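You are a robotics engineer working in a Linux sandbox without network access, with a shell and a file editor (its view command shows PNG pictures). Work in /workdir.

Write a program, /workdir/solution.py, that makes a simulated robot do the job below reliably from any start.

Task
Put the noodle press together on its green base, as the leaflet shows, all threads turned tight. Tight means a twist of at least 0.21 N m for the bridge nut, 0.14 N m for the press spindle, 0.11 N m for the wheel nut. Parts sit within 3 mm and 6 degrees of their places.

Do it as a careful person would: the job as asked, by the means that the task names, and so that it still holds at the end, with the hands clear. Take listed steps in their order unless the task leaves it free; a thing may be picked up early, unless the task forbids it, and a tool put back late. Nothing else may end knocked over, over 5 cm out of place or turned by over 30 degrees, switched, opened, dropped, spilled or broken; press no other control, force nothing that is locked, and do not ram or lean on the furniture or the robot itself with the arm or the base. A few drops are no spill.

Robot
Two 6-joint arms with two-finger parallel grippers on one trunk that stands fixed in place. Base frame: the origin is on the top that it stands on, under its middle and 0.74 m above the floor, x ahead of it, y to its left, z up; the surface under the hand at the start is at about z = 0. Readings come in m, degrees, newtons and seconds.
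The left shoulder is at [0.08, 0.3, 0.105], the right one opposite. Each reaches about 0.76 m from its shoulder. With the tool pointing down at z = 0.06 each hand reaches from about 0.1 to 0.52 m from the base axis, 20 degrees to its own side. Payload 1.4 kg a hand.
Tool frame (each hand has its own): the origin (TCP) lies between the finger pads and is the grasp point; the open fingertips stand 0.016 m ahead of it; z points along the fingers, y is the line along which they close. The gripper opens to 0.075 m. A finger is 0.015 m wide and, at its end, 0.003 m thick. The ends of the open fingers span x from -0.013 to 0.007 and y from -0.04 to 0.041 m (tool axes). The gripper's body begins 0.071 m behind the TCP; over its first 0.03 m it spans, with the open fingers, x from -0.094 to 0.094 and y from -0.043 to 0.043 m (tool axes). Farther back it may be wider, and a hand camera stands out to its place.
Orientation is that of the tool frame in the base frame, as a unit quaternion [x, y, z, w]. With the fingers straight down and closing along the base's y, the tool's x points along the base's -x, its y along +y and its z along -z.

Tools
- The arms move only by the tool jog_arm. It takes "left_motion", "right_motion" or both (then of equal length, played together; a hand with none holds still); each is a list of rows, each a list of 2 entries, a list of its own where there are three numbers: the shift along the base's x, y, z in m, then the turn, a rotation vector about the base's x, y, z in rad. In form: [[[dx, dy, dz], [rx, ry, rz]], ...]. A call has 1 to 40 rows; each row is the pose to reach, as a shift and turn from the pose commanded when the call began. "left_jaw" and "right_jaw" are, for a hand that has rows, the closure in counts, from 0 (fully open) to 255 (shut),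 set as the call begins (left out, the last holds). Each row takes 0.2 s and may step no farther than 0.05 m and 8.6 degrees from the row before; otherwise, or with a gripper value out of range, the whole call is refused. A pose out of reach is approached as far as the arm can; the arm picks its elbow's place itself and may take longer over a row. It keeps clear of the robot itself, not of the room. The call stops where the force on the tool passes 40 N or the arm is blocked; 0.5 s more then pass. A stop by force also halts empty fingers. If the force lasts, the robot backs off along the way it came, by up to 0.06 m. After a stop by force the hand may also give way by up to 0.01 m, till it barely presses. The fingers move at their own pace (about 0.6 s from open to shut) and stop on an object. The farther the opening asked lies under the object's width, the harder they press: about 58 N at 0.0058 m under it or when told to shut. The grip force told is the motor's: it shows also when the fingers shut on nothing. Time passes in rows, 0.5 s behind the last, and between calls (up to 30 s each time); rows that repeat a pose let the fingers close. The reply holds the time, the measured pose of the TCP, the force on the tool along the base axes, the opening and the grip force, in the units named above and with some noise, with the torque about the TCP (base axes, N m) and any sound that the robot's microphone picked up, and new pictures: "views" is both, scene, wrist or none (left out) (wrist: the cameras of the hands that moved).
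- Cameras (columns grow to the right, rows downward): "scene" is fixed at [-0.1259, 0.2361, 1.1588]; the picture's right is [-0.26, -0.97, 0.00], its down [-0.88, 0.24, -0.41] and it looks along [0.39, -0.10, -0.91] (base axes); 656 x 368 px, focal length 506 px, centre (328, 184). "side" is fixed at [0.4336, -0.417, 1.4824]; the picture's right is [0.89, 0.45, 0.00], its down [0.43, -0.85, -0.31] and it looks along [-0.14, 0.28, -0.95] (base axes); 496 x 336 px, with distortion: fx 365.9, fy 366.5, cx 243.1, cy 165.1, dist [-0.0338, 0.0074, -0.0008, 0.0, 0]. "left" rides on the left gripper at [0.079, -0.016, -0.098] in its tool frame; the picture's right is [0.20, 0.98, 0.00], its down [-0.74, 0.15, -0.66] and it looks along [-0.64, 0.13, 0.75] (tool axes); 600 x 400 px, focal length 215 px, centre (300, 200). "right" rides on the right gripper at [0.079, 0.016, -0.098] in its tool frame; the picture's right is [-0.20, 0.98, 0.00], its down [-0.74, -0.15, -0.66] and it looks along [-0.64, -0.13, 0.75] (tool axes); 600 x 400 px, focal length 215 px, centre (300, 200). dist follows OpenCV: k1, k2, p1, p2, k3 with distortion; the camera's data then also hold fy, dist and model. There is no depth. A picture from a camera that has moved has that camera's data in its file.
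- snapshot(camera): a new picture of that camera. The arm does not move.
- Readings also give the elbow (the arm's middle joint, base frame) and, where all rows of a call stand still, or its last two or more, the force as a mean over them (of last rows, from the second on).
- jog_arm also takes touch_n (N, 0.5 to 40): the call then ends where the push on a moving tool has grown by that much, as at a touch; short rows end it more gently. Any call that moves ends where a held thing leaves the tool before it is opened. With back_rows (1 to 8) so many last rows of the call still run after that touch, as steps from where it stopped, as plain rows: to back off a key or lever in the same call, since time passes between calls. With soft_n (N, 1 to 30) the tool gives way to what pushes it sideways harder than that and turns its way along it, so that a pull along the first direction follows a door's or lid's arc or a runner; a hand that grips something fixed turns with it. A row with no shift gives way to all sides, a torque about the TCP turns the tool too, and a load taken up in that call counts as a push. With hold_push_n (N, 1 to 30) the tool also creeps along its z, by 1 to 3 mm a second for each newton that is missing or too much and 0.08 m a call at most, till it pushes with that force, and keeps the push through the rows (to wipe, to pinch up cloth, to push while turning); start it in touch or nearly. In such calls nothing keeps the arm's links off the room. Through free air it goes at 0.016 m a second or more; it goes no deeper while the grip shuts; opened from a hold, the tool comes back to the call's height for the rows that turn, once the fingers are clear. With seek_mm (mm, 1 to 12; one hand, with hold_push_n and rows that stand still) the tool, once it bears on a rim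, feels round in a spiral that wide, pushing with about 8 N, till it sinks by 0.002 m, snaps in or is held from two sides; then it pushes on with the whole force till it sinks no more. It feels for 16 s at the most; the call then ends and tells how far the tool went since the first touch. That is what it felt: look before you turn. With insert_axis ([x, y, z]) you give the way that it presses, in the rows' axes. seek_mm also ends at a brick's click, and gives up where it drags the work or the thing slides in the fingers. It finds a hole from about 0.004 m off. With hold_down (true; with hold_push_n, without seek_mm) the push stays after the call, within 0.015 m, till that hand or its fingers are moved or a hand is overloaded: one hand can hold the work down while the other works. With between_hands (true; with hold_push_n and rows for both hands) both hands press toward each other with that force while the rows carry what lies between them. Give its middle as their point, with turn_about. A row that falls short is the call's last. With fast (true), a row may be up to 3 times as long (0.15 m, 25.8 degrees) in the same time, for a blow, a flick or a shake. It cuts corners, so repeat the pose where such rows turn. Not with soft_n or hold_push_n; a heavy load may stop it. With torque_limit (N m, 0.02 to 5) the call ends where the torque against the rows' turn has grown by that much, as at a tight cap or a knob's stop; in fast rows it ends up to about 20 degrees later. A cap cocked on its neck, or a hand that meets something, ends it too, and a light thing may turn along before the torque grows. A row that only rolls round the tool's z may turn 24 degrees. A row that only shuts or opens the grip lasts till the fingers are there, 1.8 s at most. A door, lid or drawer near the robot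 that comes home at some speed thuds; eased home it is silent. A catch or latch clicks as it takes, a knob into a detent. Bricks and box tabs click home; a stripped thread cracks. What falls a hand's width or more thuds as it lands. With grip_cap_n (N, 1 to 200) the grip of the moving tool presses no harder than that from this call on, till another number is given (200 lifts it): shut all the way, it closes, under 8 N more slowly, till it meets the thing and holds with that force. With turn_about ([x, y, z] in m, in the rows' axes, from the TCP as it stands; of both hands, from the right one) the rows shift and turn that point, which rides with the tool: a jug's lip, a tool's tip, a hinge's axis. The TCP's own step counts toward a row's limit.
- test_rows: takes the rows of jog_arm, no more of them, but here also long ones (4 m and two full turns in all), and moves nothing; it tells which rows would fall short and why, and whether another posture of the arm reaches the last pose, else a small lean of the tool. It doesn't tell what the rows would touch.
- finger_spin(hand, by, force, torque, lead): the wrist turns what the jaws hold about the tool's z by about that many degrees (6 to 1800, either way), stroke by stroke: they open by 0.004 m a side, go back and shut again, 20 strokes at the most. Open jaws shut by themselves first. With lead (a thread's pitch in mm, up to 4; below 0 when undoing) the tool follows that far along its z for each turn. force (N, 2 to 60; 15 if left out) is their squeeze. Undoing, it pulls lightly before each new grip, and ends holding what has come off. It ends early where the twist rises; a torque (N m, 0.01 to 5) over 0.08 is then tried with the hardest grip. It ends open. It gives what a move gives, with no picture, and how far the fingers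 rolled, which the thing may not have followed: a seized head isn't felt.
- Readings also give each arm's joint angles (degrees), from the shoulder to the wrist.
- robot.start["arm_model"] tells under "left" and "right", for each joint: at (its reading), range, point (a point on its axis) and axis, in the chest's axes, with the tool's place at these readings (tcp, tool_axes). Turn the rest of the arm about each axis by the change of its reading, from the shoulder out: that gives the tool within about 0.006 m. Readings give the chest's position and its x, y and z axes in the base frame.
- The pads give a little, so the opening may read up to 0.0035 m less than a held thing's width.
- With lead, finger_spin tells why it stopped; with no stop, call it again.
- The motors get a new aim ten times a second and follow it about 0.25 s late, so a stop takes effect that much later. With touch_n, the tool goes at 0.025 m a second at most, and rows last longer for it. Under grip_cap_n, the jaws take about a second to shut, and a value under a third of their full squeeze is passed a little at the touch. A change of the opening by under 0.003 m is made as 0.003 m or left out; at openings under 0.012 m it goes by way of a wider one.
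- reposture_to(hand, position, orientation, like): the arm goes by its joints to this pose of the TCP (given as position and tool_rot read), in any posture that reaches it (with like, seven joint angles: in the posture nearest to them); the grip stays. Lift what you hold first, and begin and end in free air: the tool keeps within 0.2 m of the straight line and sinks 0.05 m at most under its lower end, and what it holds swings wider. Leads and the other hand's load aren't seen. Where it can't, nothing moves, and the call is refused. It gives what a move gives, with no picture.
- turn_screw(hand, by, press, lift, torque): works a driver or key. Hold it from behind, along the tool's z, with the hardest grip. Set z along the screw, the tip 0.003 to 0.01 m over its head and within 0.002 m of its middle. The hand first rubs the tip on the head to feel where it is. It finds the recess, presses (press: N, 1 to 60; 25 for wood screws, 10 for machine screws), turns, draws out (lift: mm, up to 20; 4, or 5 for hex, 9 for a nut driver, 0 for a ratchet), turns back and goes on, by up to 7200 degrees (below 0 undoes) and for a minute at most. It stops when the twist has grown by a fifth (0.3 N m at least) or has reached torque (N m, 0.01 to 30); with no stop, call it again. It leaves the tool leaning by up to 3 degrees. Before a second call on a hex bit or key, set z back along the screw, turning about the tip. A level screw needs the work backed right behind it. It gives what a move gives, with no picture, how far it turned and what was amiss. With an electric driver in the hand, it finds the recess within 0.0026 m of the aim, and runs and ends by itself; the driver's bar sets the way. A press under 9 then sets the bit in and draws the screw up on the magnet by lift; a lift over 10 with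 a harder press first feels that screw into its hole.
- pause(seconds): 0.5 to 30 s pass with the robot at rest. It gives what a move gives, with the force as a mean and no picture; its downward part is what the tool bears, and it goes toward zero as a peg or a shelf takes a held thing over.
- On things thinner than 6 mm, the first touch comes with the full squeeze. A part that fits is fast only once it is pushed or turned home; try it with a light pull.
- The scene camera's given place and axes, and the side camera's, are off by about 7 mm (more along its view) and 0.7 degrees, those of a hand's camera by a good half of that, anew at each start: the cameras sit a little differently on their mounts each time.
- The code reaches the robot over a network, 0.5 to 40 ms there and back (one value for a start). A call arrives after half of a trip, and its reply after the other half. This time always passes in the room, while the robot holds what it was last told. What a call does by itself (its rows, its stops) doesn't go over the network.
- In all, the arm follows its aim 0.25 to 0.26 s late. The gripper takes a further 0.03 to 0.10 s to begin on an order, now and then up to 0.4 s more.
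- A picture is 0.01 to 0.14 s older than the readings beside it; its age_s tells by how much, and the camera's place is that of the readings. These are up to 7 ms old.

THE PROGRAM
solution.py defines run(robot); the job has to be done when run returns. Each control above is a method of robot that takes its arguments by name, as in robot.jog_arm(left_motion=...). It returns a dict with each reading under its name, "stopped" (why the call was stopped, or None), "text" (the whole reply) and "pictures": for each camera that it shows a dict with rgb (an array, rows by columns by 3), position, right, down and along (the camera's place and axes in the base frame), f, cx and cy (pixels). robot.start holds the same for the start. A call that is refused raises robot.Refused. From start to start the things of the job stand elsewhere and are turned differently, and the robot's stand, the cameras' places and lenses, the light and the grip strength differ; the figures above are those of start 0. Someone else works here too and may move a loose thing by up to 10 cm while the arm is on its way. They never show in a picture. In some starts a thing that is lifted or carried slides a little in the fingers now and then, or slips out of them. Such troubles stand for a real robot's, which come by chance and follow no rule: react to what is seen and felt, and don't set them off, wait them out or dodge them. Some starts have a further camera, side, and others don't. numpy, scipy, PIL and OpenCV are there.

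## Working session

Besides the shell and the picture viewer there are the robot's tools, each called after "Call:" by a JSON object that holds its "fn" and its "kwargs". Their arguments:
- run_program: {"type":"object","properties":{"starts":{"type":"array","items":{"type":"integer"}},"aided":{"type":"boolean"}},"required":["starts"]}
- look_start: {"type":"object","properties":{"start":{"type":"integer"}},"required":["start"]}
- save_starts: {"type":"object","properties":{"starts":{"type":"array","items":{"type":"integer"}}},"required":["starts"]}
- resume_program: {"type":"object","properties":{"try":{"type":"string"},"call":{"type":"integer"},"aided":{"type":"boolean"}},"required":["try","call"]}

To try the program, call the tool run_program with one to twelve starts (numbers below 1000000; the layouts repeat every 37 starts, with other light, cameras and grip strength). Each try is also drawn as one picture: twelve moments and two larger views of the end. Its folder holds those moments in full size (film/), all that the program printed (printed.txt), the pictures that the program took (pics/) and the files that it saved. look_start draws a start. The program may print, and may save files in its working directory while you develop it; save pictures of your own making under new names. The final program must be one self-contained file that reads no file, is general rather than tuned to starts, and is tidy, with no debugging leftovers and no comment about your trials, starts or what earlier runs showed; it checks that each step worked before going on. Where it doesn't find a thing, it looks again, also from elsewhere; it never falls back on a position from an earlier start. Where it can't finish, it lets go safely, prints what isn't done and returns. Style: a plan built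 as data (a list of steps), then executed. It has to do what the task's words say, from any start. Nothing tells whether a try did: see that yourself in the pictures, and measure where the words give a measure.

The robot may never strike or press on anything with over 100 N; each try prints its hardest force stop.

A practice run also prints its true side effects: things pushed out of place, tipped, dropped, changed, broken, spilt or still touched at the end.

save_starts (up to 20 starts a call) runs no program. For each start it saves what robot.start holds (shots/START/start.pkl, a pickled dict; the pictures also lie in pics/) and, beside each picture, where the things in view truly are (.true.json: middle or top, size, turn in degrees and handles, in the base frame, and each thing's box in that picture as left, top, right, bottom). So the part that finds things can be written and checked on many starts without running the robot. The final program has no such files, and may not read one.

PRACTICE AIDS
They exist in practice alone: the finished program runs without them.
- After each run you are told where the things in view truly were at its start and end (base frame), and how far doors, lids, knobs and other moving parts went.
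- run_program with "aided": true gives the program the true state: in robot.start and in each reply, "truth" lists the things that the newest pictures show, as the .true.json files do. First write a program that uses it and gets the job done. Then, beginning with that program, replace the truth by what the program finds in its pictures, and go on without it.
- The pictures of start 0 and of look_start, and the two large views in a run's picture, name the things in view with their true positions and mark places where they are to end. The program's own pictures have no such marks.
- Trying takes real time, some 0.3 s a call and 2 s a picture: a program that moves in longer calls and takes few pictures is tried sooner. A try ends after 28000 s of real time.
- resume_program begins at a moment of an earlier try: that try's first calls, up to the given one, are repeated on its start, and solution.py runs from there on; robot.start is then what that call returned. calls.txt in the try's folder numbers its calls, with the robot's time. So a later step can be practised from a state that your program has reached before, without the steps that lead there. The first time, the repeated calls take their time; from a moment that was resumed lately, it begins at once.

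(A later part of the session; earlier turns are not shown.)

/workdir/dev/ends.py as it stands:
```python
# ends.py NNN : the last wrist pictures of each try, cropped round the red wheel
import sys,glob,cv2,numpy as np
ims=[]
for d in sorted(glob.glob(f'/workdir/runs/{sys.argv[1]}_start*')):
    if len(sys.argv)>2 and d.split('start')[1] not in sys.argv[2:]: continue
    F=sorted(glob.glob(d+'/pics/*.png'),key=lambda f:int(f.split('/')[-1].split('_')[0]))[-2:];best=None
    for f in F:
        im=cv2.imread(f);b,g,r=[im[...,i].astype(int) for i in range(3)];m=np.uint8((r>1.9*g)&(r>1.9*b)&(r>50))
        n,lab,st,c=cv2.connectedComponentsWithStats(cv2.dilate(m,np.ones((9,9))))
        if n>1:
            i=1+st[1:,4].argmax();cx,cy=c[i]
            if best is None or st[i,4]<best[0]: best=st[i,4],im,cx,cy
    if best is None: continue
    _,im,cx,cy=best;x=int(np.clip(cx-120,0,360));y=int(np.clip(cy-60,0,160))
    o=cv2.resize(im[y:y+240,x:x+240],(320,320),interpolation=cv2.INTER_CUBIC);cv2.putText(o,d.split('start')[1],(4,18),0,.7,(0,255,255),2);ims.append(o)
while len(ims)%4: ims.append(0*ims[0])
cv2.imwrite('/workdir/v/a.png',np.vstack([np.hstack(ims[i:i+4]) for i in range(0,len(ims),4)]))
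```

Call:
{"fn": "run_program", "kwargs": {"starts": [194,195,196,197,198,199,200,201,218,219,220,221]}}

```text
start 194: the program ran to its end; ended at 2188 s after 904 calls; force stops 0; side effects: none; picture: runs/073_start194/film.png
truly, at the start (base frame, m): drip pan middle [0.205, 0.116, 0.009], turned 153.0 degrees; noodle sieve middle [0.222, 0.314, 0.013], turned -69.0 degrees; barrel yoke middle [0.374, 0.292, 0.008], turned 94.0 degrees; noodle die middle [0.607, -0.348, 0.007], turned -127.0 degrees; dough barrel middle [0.238, -0.413, 0.03], turned 127.0 degrees; wooden plunger middle [0.345, -0.157, 0.04], turned 156.0 degrees; thrust pad middle [0.194, -0.184, 0.009], turned 30.0 degrees; press bridge middle [0.498, 0.379, 0.012], turned -97.0 degrees; short pillar middle [0.484, 0.016, 0.028], turned 180.0 degrees; tall pillar middle [0.466, -0.182, 0.05], turned -88.0 degrees; short pillar middle [0.167, -0.046, 0.028], turned -61.0 degrees; tall pillar middle [0.516, -0.207, 0.05], turned -84.0 degrees; hand wheel middle [0.337, 0.51, 0.006], turned -111.0 degrees; bridge nut middle [0.577, -0.177, 0.01], turned 55.0 degrees; bridge nut middle [0.242, -0.2, 0.01], turned 152.0 degrees; press spindle middle [0.318, -0.254, 0.013], turned 151.0 degrees
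truly, at the end (base frame, m): drip pan middle [0.361, 0.0, 0.027], turned 126.0 degrees; noodle sieve middle [0.36, 0.0, 0.034], turned -77.0 degrees; barrel yoke middle [0.36, 0.0, 0.081], turned 90.0 degrees; noodle die middle [0.36, 0.001, 0.09], turned -48.0 degrees; dough barrel middle [0.36, 0.0, 0.116], turned -107.0 degrees; wooden plunger middle [0.36, 0.0, 0.126], turned 123.0 degrees; thrust pad middle [0.359, 0.0, 0.167], turned 51.0 degrees; press bridge middle [0.36, 0.001, 0.195], turned -90.0 degrees; short pillar middle [0.36, 0.082, 0.045], turned -141.0 degrees; tall pillar middle [0.36, 0.082, 0.133], turned -40.0 degrees; short pillar middle [0.36, -0.082, 0.045], turned -42.0 degrees; tall pillar middle [0.36, -0.082, 0.133], turned -64.0 degrees; hand wheel middle [0.36, 0.0, 0.231], turned 175.0 degrees; bridge nut middle [0.36, -0.082, 0.207], turned 114.0 degrees; bridge nut middle [0.36, 0.082, 0.207], turned -135.0 degrees; press spindle middle [0.36, 0.001, 0.212], turned -77.0 degrees
wooden plunger: it doesn't go in
hand wheel: it isn't where it was

start 195: the program ran to its end; ended at 2536 s after 1067 calls; force stops 0; side effects: none; picture: runs/073_start195/film.png
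truly, at the start (base frame, m): drip pan middle [0.199, 0.136, 0.009], turned 21.0 degrees; noodle sieve middle [0.227, 0.311, 0.013], turned 2.0 degrees; barrel yoke middle [0.379, 0.204, 0.008], turned 63.0 degrees; noodle die middle [0.081, -0.157, 0.007], turned -167.0 degrees; dough barrel middle [0.557, -0.403, 0.03], turned 117.0 degrees; wooden plunger middle [0.494, -0.164, 0.04], turned 88.0 degrees; thrust pad middle [0.375, -0.473, 0.009], turned 9.0 degrees; press bridge middle [0.542, 0.339, 0.012], turned 58.0 degrees; short pillar middle [0.23, -0.54, 0.028], turned -17.0 degrees; tall pillar middle [0.433, -0.246, 0.05], turned -79.0 degrees; short pillar middle [0.513, 0.037, 0.028], turned -19.0 degrees; tall pillar middle [0.332, -0.205, 0.05], turned -97.0 degrees; hand wheel middle [0.157, 0.436, 0.006], turned -169.0 degrees; bridge nut middle [0.367, -0.364, 0.01], turned -52.0 degrees; bridge nut middle [0.342, -0.426, 0.01], turned -100.0 degrees; press spindle middle [0.521, -0.084, 0.013], turned -159.0 degrees
truly, at the end (base frame, m): drip pan middle [0.361, -0.05, 0.027], turned -5.0 degrees; noodle sieve middle [0.361, -0.05, 0.034], turned -3.0 degrees; barrel yoke middle [0.36, -0.049, 0.081], turned 90.0 degrees; noodle die middle [0.36, -0.05, 0.09], turned 154.0 degrees; dough barrel middle [0.36, -0.049, 0.116], turned 138.0 degrees; wooden plunger middle [0.36, -0.05, 0.126], turned 76.0 degrees; thrust pad middle [0.36, -0.051, 0.167], turned 59.0 degrees; press bridge middle [0.359, -0.05, 0.195], turned 90.0 degrees; short pillar middle [0.361, -0.133, 0.045], turned 63.0 degrees; tall pillar middle [0.361, -0.132, 0.133], turned -59.0 degrees; short pillar middle [0.36, 0.031, 0.045], turned -19.0 degrees; tall pillar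 middle [0.36, 0.032, 0.133], turned -88.0 degrees; hand wheel middle [0.359, -0.05, 0.231], turned 135.0 degrees; bridge nut middle [0.36, 0.032, 0.207], turned 35.0 degrees; bridge nut middle [0.36, -0.132, 0.207], turned -7.0 degrees; press spindle middle [0.359, -0.05, 0.212], turned -99.0 degrees
short pillar: it can't be set down as it is held
short pillar: it slipped out of the fingers
short pillar: a close look doesn't show it
press bridge: it doesn't go in
hand wheel: it doesn't go in
hand wheel: it slipped out of the fingers

start 196: the program ran to its end; ended at 2255 s after 909 calls; force stops 0; side effects: none; picture: runs/073_start196/film.png
truly, at the start (base frame, m): drip pan middle [0.259, 0.225, 0.009], turned 31.0 degrees; noodle sieve middle [0.196, 0.056, 0.013], turned 67.0 degrees; barrel yoke middle [0.455, 0.24, 0.008], turned -105.0 degrees; noodle die middle [0.182, -0.225, 0.007], turned 133.0 degrees; dough barrel middle [0.187, -0.121, 0.03], turned 131.0 degrees; wooden plunger middle [0.178, -0.401, 0.04], turned 158.0 degrees; thrust pad middle [0.448, -0.146, 0.009], turned -163.0 degrees; press bridge middle [0.194, 0.498, 0.012], turned 159.0 degrees; short pillar middle [0.495, 0.003, 0.028], turned -146.0 degrees; tall pillar middle [0.517, -0.111, 0.05], turned -97.0 degrees; short pillar middle [0.239, -0.402, 0.028], turned -121.0 degrees; tall pillar middle [0.4, -0.234, 0.05], turned -98.0 degrees; hand wheel middle [0.369, 0.496, 0.006], turned 36.0 degrees; bridge nut middle [0.353, -0.186, 0.01], turned 68.0 degrees; bridge nut middle [0.296, -0.36, 0.01], turned 123.0 degrees; press spindle middle [0.606, -0.218, 0.013], turned 133.0 degrees
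truly, at the end (base frame, m): drip pan middle [0.361, -0.001, 0.027], turned 2.0 degrees; noodle sieve middle [0.361, 0.0, 0.034], turned 46.0 degrees; barrel yoke middle [0.36, -0.001, 0.081], turned -90.0 degrees; noodle die middle [0.36, 0.0, 0.09], turned 154.0 degrees; dough barrel middle [0.359, -0.001, 0.116], turned -170.0 degrees; wooden plunger middle [0.359, 0.0, 0.126], turned -77.0 degrees; thrust pad middle [0.359, 0.0, 0.167], turned -144.0 degrees; press bridge middle [0.36, 0.0, 0.195], turned 90.0 degrees; short pillar middle [0.36, 0.081, 0.045], turned -87.0 degrees; tall pillar middle [0.36, 0.082, 0.133], turned -83.0 degrees; short pillar middle [0.361, -0.082, 0.045], turned -11.0 degrees; tall pillar middle [0.36, -0.082, 0.133], turned -68.0 degrees; hand wheel middle [0.36, 0.0, 0.231], turned -25.0 degrees; bridge nut middle [0.36, 0.082, 0.207], turned 95.0 degrees; bridge nut middle [0.36, -0.082, 0.207], turned -136.0 degrees; press spindle middle [0.36, 0.0, 0.212], turned -76.0 degrees
hand wheel: it isn't where it was

start 197: the program ran to its end; ended at 2306 s after 936 calls; force stops 0; side effects: none; picture: runs/073_start197/film.png
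truly, at the start (base frame, m): drip pan middle [0.167, 0.419, 0.009], turned 119.0 degrees; noodle sieve middle [0.097, 0.576, 0.013], turned -24.0 degrees; barrel yoke middle [0.394, 0.511, 0.008], turned -101.0 degrees; noodle die middle [0.442, -0.259, 0.007], turned 105.0 degrees; dough barrel middle [0.203, 0.295, 0.03], turned 118.0 degrees; wooden plunger middle [0.591, -0.062, 0.04], turned 40.0 degrees; thrust pad middle [0.236, 0.211, 0.009], turned 113.0 degrees; press bridge middle [0.594, 0.56, 0.012], turned -166.0 degrees; short pillar middle [0.471, 0.248, 0.028], turned 108.0 degrees; tall pillar middle [0.437, 0.069, 0.05], turned -94.0 degrees; short pillar middle [0.39, -0.041, 0.028], turned 97.0 degrees; tall pillar middle [0.393, 0.062, 0.05], turned -78.0 degrees; hand wheel middle [0.432, 0.707, 0.006], turned -152.0 degrees; bridge nut middle [0.285, -0.027, 0.01], turned 67.0 degrees; bridge nut middle [0.175, 0.05, 0.01], turned 154.0 degrees; press spindle middle [0.262, -0.209, 0.013], turned -86.0 degrees
truly, at the end (base frame, m): drip pan middle [0.361, 0.25, 0.027], turned 122.0 degrees; noodle sieve middle [0.362, 0.25, 0.034], turned -136.0 degrees; barrel yoke middle [0.36, 0.25, 0.081], turned 90.0 degrees; noodle die middle [0.361, 0.25, 0.09], turned 164.0 degrees; dough barrel middle [0.361, 0.25, 0.116], turned 78.0 degrees; wooden plunger middle [0.361, 0.249, 0.126], turned 66.0 degrees; thrust pad middle [0.36, 0.25, 0.167], turned 175.0 degrees; press bridge middle [0.359, 0.25, 0.195], turned 90.0 degrees; short pillar middle [0.361, 0.332, 0.045], turned 67.0 degrees; tall pillar middle [0.36, 0.167, 0.133], turned -103.0 degrees; short pillar middle [0.36, 0.168, 0.045], turned 118.0 degrees; tall pillar middle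 [0.361, 0.332, 0.133], turned -73.0 degrees; hand wheel middle [0.359, 0.25, 0.231], turned 155.0 degrees; bridge nut middle [0.36, 0.168, 0.207], turned 133.0 degrees; bridge nut middle [0.36, 0.332, 0.207], turned -68.0 degrees; press spindle middle [0.359, 0.25, 0.212], turned -88.0 degrees
bridge nut: it isn't where it was

start 198: the program ran to its end; ended at 2278 s after 941 calls; force stops 0; side effects: none; picture: runs/073_start198/film.png
truly, at the start (base frame, m): drip pan middle [0.181, 0.128, 0.009], turned -157.0 degrees; noodle sieve middle [0.265, 0.302, 0.013], turned 124.0 degrees; barrel yoke middle [0.427, 0.214, 0.008], turned -60.0 degrees; noodle die middle [0.371, -0.409, 0.007], turned -124.0 degrees; dough barrel middle [0.228, -0.107, 0.03], turned -4.0 degrees; wooden plunger middle [0.405, -0.502, 0.04], turned 35.0 degrees; thrust pad middle [0.135, -0.201, 0.009], turned -75.0 degrees; press bridge middle [0.543, 0.305, 0.012], turned 86.0 degrees; short pillar middle [0.249, -0.027, 0.028], turned -105.0 degrees; tall pillar middle [0.397, -0.27, 0.05], turned -104.0 degrees; short pillar middle [0.483, -0.011, 0.028], turned -167.0 degrees; tall pillar middle [0.356, -0.217, 0.05], turned -57.0 degrees; hand wheel middle [0.295, 0.465, 0.006], turned -174.0 degrees; bridge nut middle [0.279, -0.494, 0.01], turned -143.0 degrees; bridge nut middle [0.29, -0.43, 0.01], turned 81.0 degrees; press spindle middle [0.267, -0.275, 0.013], turned -37.0 degrees
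truly, at the end (base frame, m): drip pan middle [0.36, -0.049, 0.027], turned -173.0 degrees; noodle sieve middle [0.359, -0.048, 0.034], turned 104.0 degrees; barrel yoke middle [0.36, -0.051, 0.081], turned -90.0 degrees; noodle die middle [0.36, -0.052, 0.09], turned -95.0 degrees; dough barrel middle [0.359, -0.052, 0.116], turned -1.0 degrees; wooden plunger middle [0.359, -0.052, 0.126], turned 90.0 degrees; thrust pad middle [0.359, -0.051, 0.167], turned 8.0 degrees; press bridge middle [0.36, -0.05, 0.195], turned 89.0 degrees; short pillar middle [0.36, 0.032, 0.045], turned -86.0 degrees; tall pillar middle [0.36, -0.132, 0.133], turned -76.0 degrees; short pillar middle [0.36, -0.132, 0.045], turned -160.0 degrees; tall pillar middle [0.361, 0.032, 0.133], turned -17.0 degrees; hand wheel middle [0.36, -0.05, 0.231], turned 112.0 degrees; bridge nut middle [0.36, -0.132, 0.207], turned -37.0 degrees; bridge nut middle [0.36, 0.032, 0.207], turned -176.0 degrees; press spindle middle [0.36, -0.05, 0.212], turned -80.0 degrees
drip pan: it isn't where it was
drip pan: it slipped out of the fingers
wooden plunger: it doesn't go in
hand wheel: it isn't where it was

start 199: the program ran to its end; ended at 2241 s after 903 calls; force stops 0; side effects: none; picture: runs/073_start199/film.png
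truly, at the start (base frame, m): drip pan middle [0.193, -0.058, 0.009], turned 24.0 degrees; noodle sieve middle [0.169, 0.143, 0.013], turned 39.0 degrees; barrel yoke middle [0.205, 0.334, 0.008], turned 78.0 degrees; noodle die middle [0.281, -0.199, 0.007], turned 29.0 degrees; dough barrel middle [0.508, -0.091, 0.03], turned -99.0 degrees; wooden plunger middle [0.211, -0.293, 0.04], turned 11.0 degrees; thrust pad middle [0.501, -0.256, 0.009], turned -124.0 degrees; press bridge middle [0.504, 0.121, 0.012], turned -89.0 degrees; short pillar middle [0.419, -0.417, 0.028], turned 135.0 degrees; tall pillar middle [0.394, -0.18, 0.05], turned -62.0 degrees; short pillar middle [0.511, -0.417, 0.028], turned 106.0 degrees; tall pillar middle [0.437, -0.259, 0.05], turned -53.0 degrees; hand wheel middle [0.378, 0.402, 0.006], turned 126.0 degrees; bridge nut middle [0.34, -0.377, 0.01], turned 41.0 degrees; bridge nut middle [0.505, -0.185, 0.01], turned -34.0 degrees; press spindle middle [0.591, -0.359, 0.013], turned -131.0 degrees
truly, at the end (base frame, m): drip pan middle [0.361, 0.0, 0.027], turned 22.0 degrees; noodle sieve middle [0.362, 0.001, 0.034], turned 6.0 degrees; barrel yoke middle [0.361, -0.001, 0.081], turned 90.0 degrees; noodle die middle [0.36, 0.0, 0.09], turned 80.0 degrees; dough barrel middle [0.359, -0.001, 0.116], turned 171.0 degrees; wooden plunger middle [0.36, 0.0, 0.126], turned 95.0 degrees; thrust pad middle [0.36, 0.0, 0.167], turned -175.0 degrees; press bridge middle [0.36, 0.0, 0.195], turned -91.0 degrees; short pillar middle [0.36, 0.082, 0.045], turned -165.0 degrees; tall pillar middle [0.36, 0.082, 0.133], turned -31.0 degrees; short pillar middle [0.36, -0.082, 0.045], turned 167.0 degrees; tall pillar middle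 [0.361, -0.082, 0.133], turned -13.0 degrees; hand wheel middle [0.36, 0.001, 0.231], turned 81.0 degrees; bridge nut middle [0.36, -0.082, 0.207], turned 135.0 degrees; bridge nut middle [0.36, 0.082, 0.207], turned 40.0 degrees; press spindle middle [0.36, 0.0, 0.212], turned -38.0 degrees
drip pan: it isn't where it was

start 200: the program ran to its end; ended at 2352 s after 975 calls; force stops 0; side effects: none; picture: runs/073_start200/film.png
truly, at the start (base frame, m): drip pan middle [0.194, 0.154, 0.009], turned 9.0 degrees; noodle sieve middle [0.275, 0.393, 0.013], turned -61.0 degrees; barrel yoke middle [0.323, 0.212, 0.008], turned -89.0 degrees; noodle die middle [0.256, -0.24, 0.007], turned -140.0 degrees; dough barrel middle [0.188, -0.45, 0.03], turned 57.0 degrees; wooden plunger middle [0.166, -0.08, 0.04], turned 93.0 degrees; thrust pad middle [0.35, -0.488, 0.009], turned 84.0 degrees; press bridge middle [0.512, 0.004, 0.012], turned 79.0 degrees; short pillar middle [0.42, -0.21, 0.028], turned -152.0 degrees; tall pillar middle [0.357, -0.21, 0.05], turned -65.0 degrees; short pillar middle [0.455, -0.269, 0.028], turned 43.0 degrees; tall pillar middle [0.402, -0.283, 0.05], turned -80.0 degrees; hand wheel middle [0.441, 0.395, 0.006], turned 9.0 degrees; bridge nut middle [0.387, -0.377, 0.01], turned -91.0 degrees; bridge nut middle [0.401, -0.486, 0.01], turned -158.0 degrees; press spindle middle [0.584, -0.344, 0.013], turned -137.0 degrees
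truly, at the end (base frame, m): drip pan middle [0.361, -0.049, 0.027], turned -21.0 degrees; noodle sieve middle [0.361, -0.049, 0.034], turned -127.0 degrees; barrel yoke middle [0.361, -0.051, 0.081], turned -90.0 degrees; noodle die middle [0.361, -0.05, 0.09], turned 170.0 degrees; dough barrel middle [0.36, -0.05, 0.116], turned 137.0 degrees; wooden plunger middle [0.36, -0.05, 0.126], turned 75.0 degrees; thrust pad middle [0.36, -0.049, 0.167], turned 135.0 degrees; press bridge middle [0.361, -0.05, 0.195], turned 90.0 degrees; short pillar middle [0.361, 0.032, 0.045], turned -165.0 degrees; tall pillar middle [0.361, 0.032, 0.133], turned -47.0 degrees; short pillar middle [0.36, -0.132, 0.045], turned -8.0 degrees; tall pillar middle [0.36, -0.132, 0.133], turned -53.0 degrees; hand wheel middle [0.361, -0.049, 0.231], turned 3.0 degrees; bridge nut middle [0.36, 0.032, 0.207], turned 7.0 degrees; bridge nut middle [0.36, -0.132, 0.207], turned -65.0 degrees; press spindle middle [0.361, -0.05, 0.212], turned -51.0 degrees
hand wheel: it slipped out of the fingers

start 201: the program ran to its end; ended at 2594 s after 1133 calls; force stops 0; side effects: none; picture: runs/073_start201/film.png
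truly, at the start (base frame, m): drip pan middle [0.184, 0.071, 0.009], turned -152.0 degrees; noodle sieve middle [0.248, 0.283, 0.013], turned 138.0 degrees; barrel yoke middle [0.381, 0.177, 0.008], turned -85.0 degrees; noodle die middle [0.128, -0.209, 0.007], turned 106.0 degrees; dough barrel middle [0.195, -0.078, 0.03], turned -168.0 degrees; wooden plunger middle [0.374, -0.517, 0.04], turned 90.0 degrees; thrust pad middle [0.372, -0.577, 0.009], turned -144.0 degrees; press bridge middle [0.561, 0.214, 0.012], turned 23.0 degrees; short pillar middle [0.466, 0.111, 0.028], turned 58.0 degrees; tall pillar middle [0.371, -0.27, 0.05], turned -72.0 degrees; short pillar middle [0.275, -0.277, 0.028], turned -51.0 degrees; tall pillar middle [0.354, -0.318, 0.05], turned -105.0 degrees; hand wheel middle [0.397, 0.371, 0.006], turned 37.0 degrees; bridge nut middle [0.5, -0.182, 0.01], turned -117.0 degrees; bridge nut middle [0.225, -0.362, 0.01], turned -89.0 degrees; press spindle middle [0.207, -0.181, 0.013], turned -76.0 degrees
truly, at the end (base frame, m): drip pan middle [0.359, -0.1, 0.027], turned 166.0 degrees; noodle sieve middle [0.359, -0.1, 0.034], turned 40.0 degrees; barrel yoke middle [0.361, -0.099, 0.081], turned -90.0 degrees; noodle die middle [0.361, -0.099, 0.09], turned -115.0 degrees; dough barrel middle [0.361, -0.099, 0.116], turned -169.0 degrees; wooden plunger middle [0.361, -0.099, 0.126], turned 148.0 degrees; thrust pad middle [0.361, -0.099, 0.167], turned -73.0 degrees; press bridge middle [0.36, -0.101, 0.195], turned -91.0 degrees; short pillar middle [0.36, -0.017, 0.045], turned 21.0 degrees; tall pillar middle [0.361, -0.018, 0.133], turned -13.0 degrees; short pillar middle [0.36, -0.182, 0.045], turned -22.0 degrees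; tall pillar middle [0.36, -0.182, 0.133], turned -85.0 degrees; hand wheel middle [0.36, -0.101, 0.231], turned -15.0 degrees; bridge nut middle [0.36, -0.018, 0.207], turned -77.0 degrees; bridge nut middle [0.36, -0.182, 0.207], turned -27.0 degrees; press spindle middle [0.36, -0.101, 0.212], turned -86.0 degrees
bridge nut: it slipped out of the fingers
press spindle: it doesn't go in
hand wheel: it isn't where it was

start 218: the program ran to its end; ended at 2327 s after 954 calls; force stops 0; side effects: none; picture: runs/073_start218/film.png
truly, at the start (base frame, m): drip pan middle [0.15, -0.184, 0.009], turned 95.0 degrees; noodle sieve middle [0.126, 0.0, 0.013], turned -25.0 degrees; barrel yoke middle [0.344, 0.013, 0.008], turned -101.0 degrees; noodle die middle [0.302, -0.444, 0.007], turned -38.0 degrees; dough barrel middle [0.411, -0.71, 0.03], turned 51.0 degrees; wooden plunger middle [0.173, -0.566, 0.04], turned 5.0 degrees; thrust pad middle [0.187, -0.73, 0.009], turned 26.0 degrees; press bridge middle [0.474, -0.034, 0.012], turned -91.0 degrees; short pillar middle [0.389, -0.421, 0.028], turned -56.0 degrees; tall pillar middle [0.481, -0.438, 0.05], turned -112.0 degrees; short pillar middle [0.516, -0.652, 0.028], turned 124.0 degrees; tall pillar middle [0.511, -0.498, 0.05], turned -109.0 degrees; hand wheel middle [0.46, 0.206, 0.006], turned 113.0 degrees; bridge nut middle [0.36, -0.631, 0.01], turned -73.0 degrees; bridge nut middle [0.108, -0.501, 0.01], turned -114.0 degrees; press spindle middle [0.581, -0.496, 0.013], turned 16.0 degrees
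truly, at the end (base frame, m): drip pan middle [0.36, -0.249, 0.027], turned 35.0 degrees; noodle sieve middle [0.361, -0.25, 0.034], turned -74.0 degrees; barrel yoke middle [0.361, -0.25, 0.081], turned -90.0 degrees; noodle die middle [0.36, -0.25, 0.09], turned -8.0 degrees; dough barrel middle [0.36, -0.25, 0.116], turned 103.0 degrees; wooden plunger middle [0.36, -0.25, 0.126], turned 83.0 degrees; thrust pad middle [0.36, -0.25, 0.167], turned 107.0 degrees; press bridge middle [0.36, -0.25, 0.195], turned -90.0 degrees; short pillar middle [0.36, -0.168, 0.045], turned -18.0 degrees; tall pillar middle [0.361, -0.168, 0.133], turned -83.0 degrees; short pillar middle [0.359, -0.332, 0.045], turned 134.0 degrees; tall pillar middle [0.36, -0.332, 0.133], turned -88.0 degrees; hand wheel middle [0.36, -0.25, 0.231], turned 73.0 degrees; bridge nut middle [0.36, -0.332, 0.207], turned 2.0 degrees; bridge nut middle [0.36, -0.168, 0.207], turned -42.0 degrees; press spindle middle [0.36, -0.25, 0.212], turned -117.0 degrees
thrust pad: it slipped out of the fingers
wheel nut: the fingers didn't get it

start 219: the program ran to its end; ended at 2390 s after 1025 calls; force stops 0; side effects: none; picture: runs/073_start219/film.png
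truly, at the start (base frame, m): drip pan middle [0.197, 0.046, 0.009], turned -97.0 degrees; noodle sieve middle [0.267, 0.283, 0.013], turned 85.0 degrees; barrel yoke middle [0.399, 0.211, 0.008], turned 89.0 degrees; noodle die middle [0.291, -0.227, 0.007], turned -154.0 degrees; dough barrel middle [0.534, -0.519, 0.03], turned 56.0 degrees; wooden plunger middle [0.179, -0.295, 0.04], turned 178.0 degrees; thrust pad middle [0.387, -0.565, 0.009], turned -101.0 degrees; press bridge middle [0.557, 0.299, 0.012], turned 168.0 degrees; short pillar middle [0.226, -0.509, 0.028], turned 148.0 degrees; tall pillar middle [0.514, -0.2, 0.05], turned -107.0 degrees; short pillar middle [0.443, -0.237, 0.028], turned 7.0 degrees; tall pillar middle [0.329, -0.354, 0.05], turned -124.0 degrees; hand wheel middle [0.542, 0.463, 0.006], turned 31.0 degrees; bridge nut middle [0.394, -0.387, 0.01], turned 23.0 degrees; bridge nut middle [0.238, -0.1, 0.01], turned -78.0 degrees; press spindle middle [0.498, -0.32, 0.013], turned 166.0 degrees
truly, at the end (base frame, m): drip pan middle [0.361, -0.05, 0.027], turned -127.0 degrees; noodle sieve middle [0.361, -0.051, 0.034], turned 67.0 degrees; barrel yoke middle [0.36, -0.051, 0.081], turned 90.0 degrees; noodle die middle [0.361, -0.051, 0.09], turned -143.0 degrees; dough barrel middle [0.361, -0.05, 0.116], turned 76.0 degrees; wooden plunger middle [0.361, -0.05, 0.126], turned -118.0 degrees; thrust pad middle [0.36, -0.05, 0.167], turned -28.0 degrees; press bridge middle [0.359, -0.05, 0.195], turned 90.0 degrees; short pillar middle [0.36, -0.132, 0.045], turned -102.0 degrees; tall pillar middle [0.36, 0.032, 0.133], turned -70.0 degrees; short pillar middle [0.36, 0.032, 0.045], turned 27.0 degrees; tall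 pillar middle [0.36, -0.132, 0.133], turned -87.0 degrees; hand wheel middle [0.359, -0.05, 0.231], turned -11.0 degrees; bridge nut middle [0.36, -0.132, 0.207], turned 103.0 degrees; bridge nut middle [0.36, 0.032, 0.207], turned -31.0 degrees; press spindle middle [0.359, -0.05, 0.212], turned -68.0 degrees
wheel nut: the fingers didn't get it

start 220: the program ran to its end; ended at 2443 s after 1011 calls; force stops 0; side effects: none; picture: runs/073_start220/film.png
truly, at the start (base frame, m): drip pan middle [0.139, -0.09, 0.009], turned 60.0 degrees; noodle sieve middle [0.21, 0.083, 0.013], turned 146.0 degrees; barrel yoke middle [0.393, -0.008, 0.008], turned -83.0 degrees; noodle die middle [0.179, -0.384, 0.007], turned 41.0 degrees; dough barrel middle [0.096, -0.536, 0.03], turned -23.0 degrees; wooden plunger middle [0.187, -0.222, 0.04], turned -53.0 degrees; thrust pad middle [0.293, -0.441, 0.009], turned -60.0 degrees; press bridge middle [0.529, -0.005, 0.012], turned 56.0 degrees; short pillar middle [0.327, -0.578, 0.028], turned -78.0 degrees; tall pillar middle [0.332, -0.392, 0.05], turned -87.0 degrees; short pillar middle [0.267, -0.721, 0.028], turned -5.0 degrees; tall pillar middle [0.469, -0.426, 0.05], turned -59.0 degrees; hand wheel middle [0.53, 0.181, 0.006], turned 29.0 degrees; bridge nut middle [0.274, -0.6, 0.01], turned 17.0 degrees; bridge nut middle [0.461, -0.683, 0.01], turned 15.0 degrees; press spindle middle [0.319, -0.672, 0.013], turned 170.0 degrees
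truly, at the end (base frame, m): drip pan middle [0.361, -0.25, 0.027], turned 31.0 degrees; noodle sieve middle [0.362, -0.25, 0.034], turned 117.0 degrees; barrel yoke middle [0.361, -0.251, 0.081], turned -90.0 degrees; noodle die middle [0.361, -0.25, 0.09], turned 32.0 degrees; dough barrel middle [0.361, -0.25, 0.116], turned 58.0 degrees; wooden plunger middle [0.361, -0.25, 0.126], turned -41.0 degrees; thrust pad middle [0.36, -0.25, 0.167], turned -30.0 degrees; press bridge middle [0.36, -0.25, 0.195], turned 90.0 degrees; short pillar middle [0.36, -0.168, 0.045], turned 1.0 degrees; tall pillar middle [0.36, -0.168, 0.133], turned -51.0 degrees; tall pillar middle [0.36, -0.333, 0.133], turned -69.0 degrees; hand wheel middle [0.36, -0.25, 0.231], turned 44.0 degrees; bridge nut middle [0.36, -0.168, 0.207], turned 137.0 degrees; bridge nut middle [0.36, -0.332, 0.207], turned 86.0 degrees; press spindle middle [0.36, -0.25, 0.212], turned -80.0 degrees; wheel nut middle [0.36, -0.25, 0.245], turned -143.0 degrees
wooden plunger: it slipped out of the fingers
hand wheel: it slipped out of the fingers

start 221: the program ran to its end; ended at 2488 s after 1074 calls; force stops 0; side effects: none; picture: runs/073_start221/film.png
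truly, at the start (base frame, m): drip pan middle [0.166, -0.093, 0.009], turned 98.0 degrees; noodle sieve middle [0.254, 0.061, 0.013], turned 95.0 degrees; barrel yoke middle [0.405, 0.028, 0.008], turned 65.0 degrees; noodle die middle [0.174, -0.392, 0.007], turned -88.0 degrees; dough barrel middle [0.368, -0.658, 0.03], turned 36.0 degrees; wooden plunger middle [0.404, -0.746, 0.04], turned -107.0 degrees; thrust pad middle [0.335, -0.442, 0.009], turned 83.0 degrees; press bridge middle [0.55, -0.062, 0.012], turned 81.0 degrees; short pillar middle [0.392, -0.571, 0.028], turned 93.0 degrees; tall pillar middle [0.573, -0.297, 0.05], turned -55.0 degrees; short pillar middle [0.154, -0.25, 0.028], turned -52.0 degrees; tall pillar middle [0.475, -0.378, 0.05], turned -78.0 degrees; hand wheel middle [0.469, 0.232, 0.006], turned 180.0 degrees; bridge nut middle [0.47, -0.285, 0.01], turned 117.0 degrees; bridge nut middle [0.113, -0.577, 0.01], turned 178.0 degrees; press spindle middle [0.524, -0.486, 0.013], turned -34.0 degrees
truly, at the end (base frame, m): drip pan middle [0.36, -0.25, 0.027], turned 41.0 degrees; noodle sieve middle [0.36, -0.249, 0.034], turned 100.0 degrees; barrel yoke middle [0.361, -0.249, 0.081], turned 90.0 degrees; noodle die middle [0.361, -0.25, 0.09], turned -95.0 degrees; dough barrel middle [0.36, -0.249, 0.116], turned -89.0 degrees; wooden plunger middle [0.359, -0.249, 0.126], turned -52.0 degrees; thrust pad middle [0.359, -0.249, 0.167], turned 113.0 degrees; press bridge middle [0.36, -0.25, 0.195], turned 90.0 degrees; short pillar middle [0.36, -0.332, 0.045], turned 124.0 degrees; tall pillar middle [0.36, -0.331, 0.133], turned -76.0 degrees; short pillar middle [0.361, -0.169, 0.045], turned 28.0 degrees; tall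 pillar middle [0.36, -0.168, 0.133], turned -80.0 degrees; hand wheel middle [0.36, -0.25, 0.231], turned 162.0 degrees; bridge nut middle [0.36, -0.168, 0.207], turned 102.0 degrees; bridge nut middle [0.36, -0.332, 0.207], turned -106.0 degrees; press spindle middle [0.36, -0.25, 0.212], turned -149.0 degrees
drip pan: it slipped out of the fingers
barrel yoke: it can't be set down as it is held
barrel yoke: it slipped out of the fingers
dough barrel: it slipped out of the fingers
hand wheel: it isn't where it was
hand wheel: it isn't where it was
hand wheel: it isn't where it was
```

```bash
cd /workdir; python dev/ends.py 073; cmp solution.py dev/good073.py && cmp solution.py runs/073_start221/solution.py && echo same; grep -l -i "stopped" runs/073_*/printed.txt; cat runs/073_*/printed.txt | grep -c "slipped out"; grep -l "slipped out" runs/073_*/printed.txt | wc -l; grep -l "doesn't go in" runs/073_*/printed.txt | wc -l; cat runs/073_*/printed.txt | sed 's/.*: //' | sort | uniq -c
```

```text
same
11
7
4
      1 a close look doesn't show it
      2 it can't be set down as it is held
      5 it doesn't go in
     10 it isn't where it was
     11 it slipped out of the fingers
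      2 the fingers didn't get it
```

View /workdir/v/a.png

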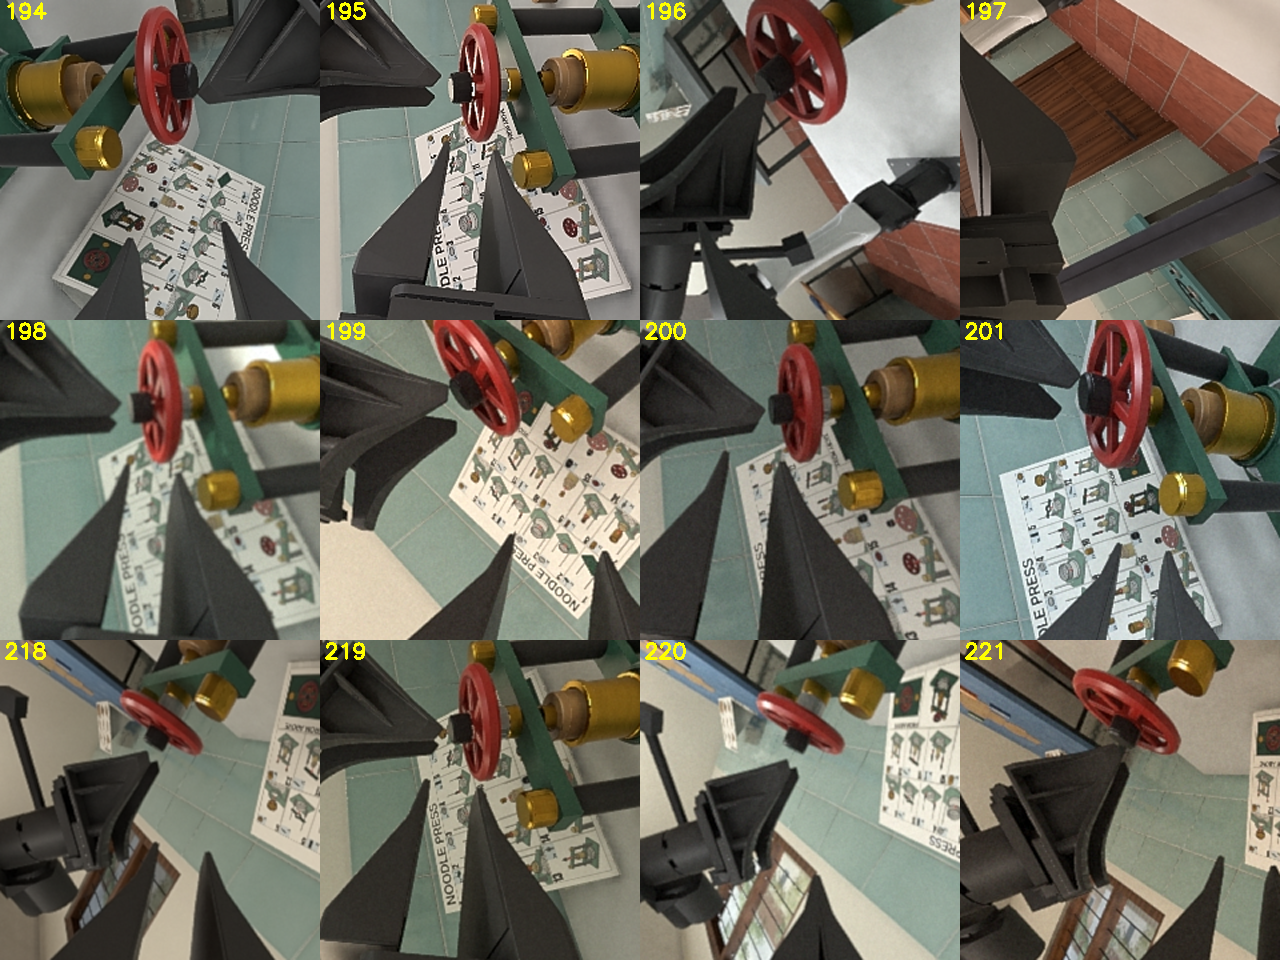

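```bash
cd /workdir && python - <<'E'
import cv2,numpy as np,glob
def last(s): return sorted(glob.glob(f'runs/073_start{s}/pics/*.png'),key=lambda f:int(f.split('/')[-1].split('_')[0]))
A=[cv2.imread(f) for f in last(197)[-2:]]
F=last(220)
def green(f):
    im=cv2.imread(f).astype(int);b,g,r=im[...,0],im[...,1],im[...,2];return ((g>1.5*r)&(g>1.1*b)&(g>35)).sum()
B=[f for f in F[int(.55*len(F)):] if 'left' in f or 'right' in f];B=sorted(B,key=green)[::-1][:8:2];print(B)
B=[cv2.imread(f) for f in B]
cv2.imwrite('v/a.png',np.vstack([np.hstack(A),np.hstack(B[:2]),np.hstack(B[2:])]))
E
```

```text
['runs/073_start220/pics/936_right.png', 'runs/073_start220/pics/867_right.png', 'runs/073_start220/pics/521_right.png', 'runs/073_start220/pics/996_right.png']
```

View /workdir/v/a.png

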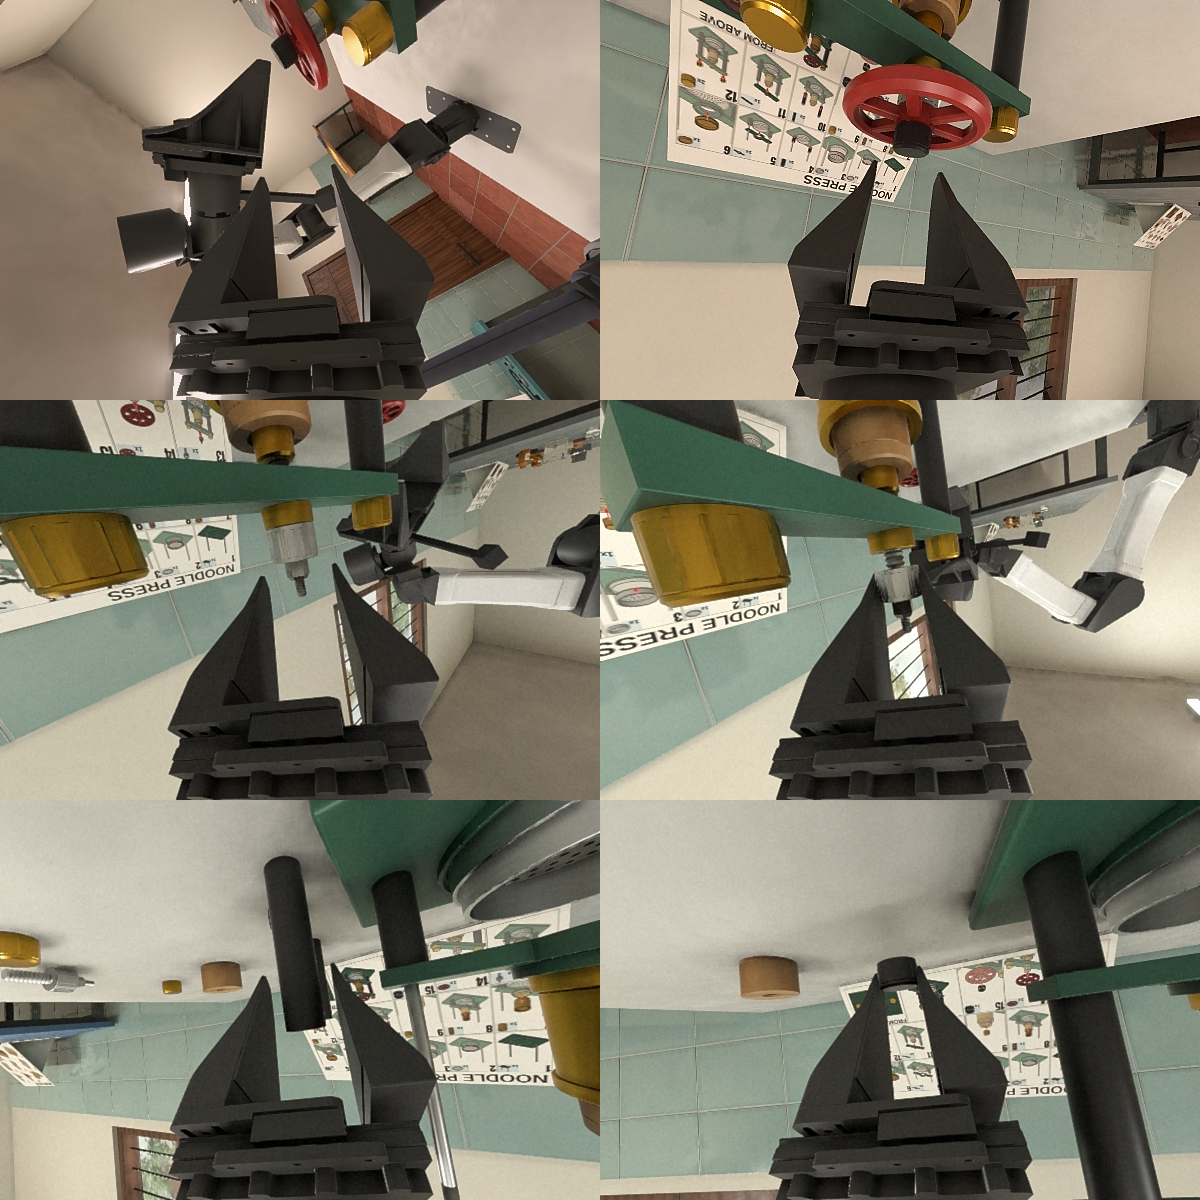

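View /workdir/runs/073_start220/film.png

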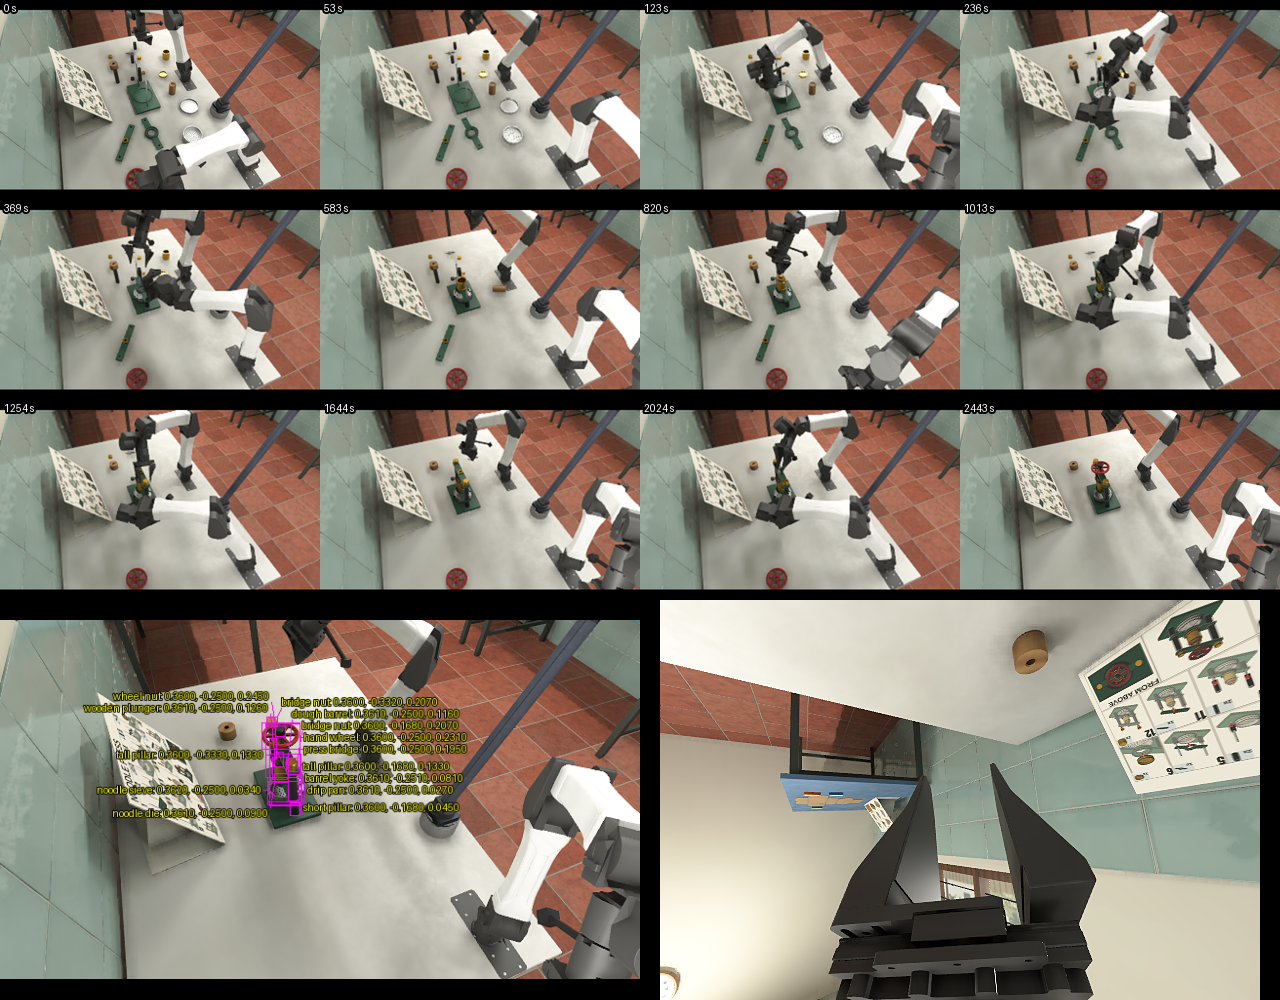

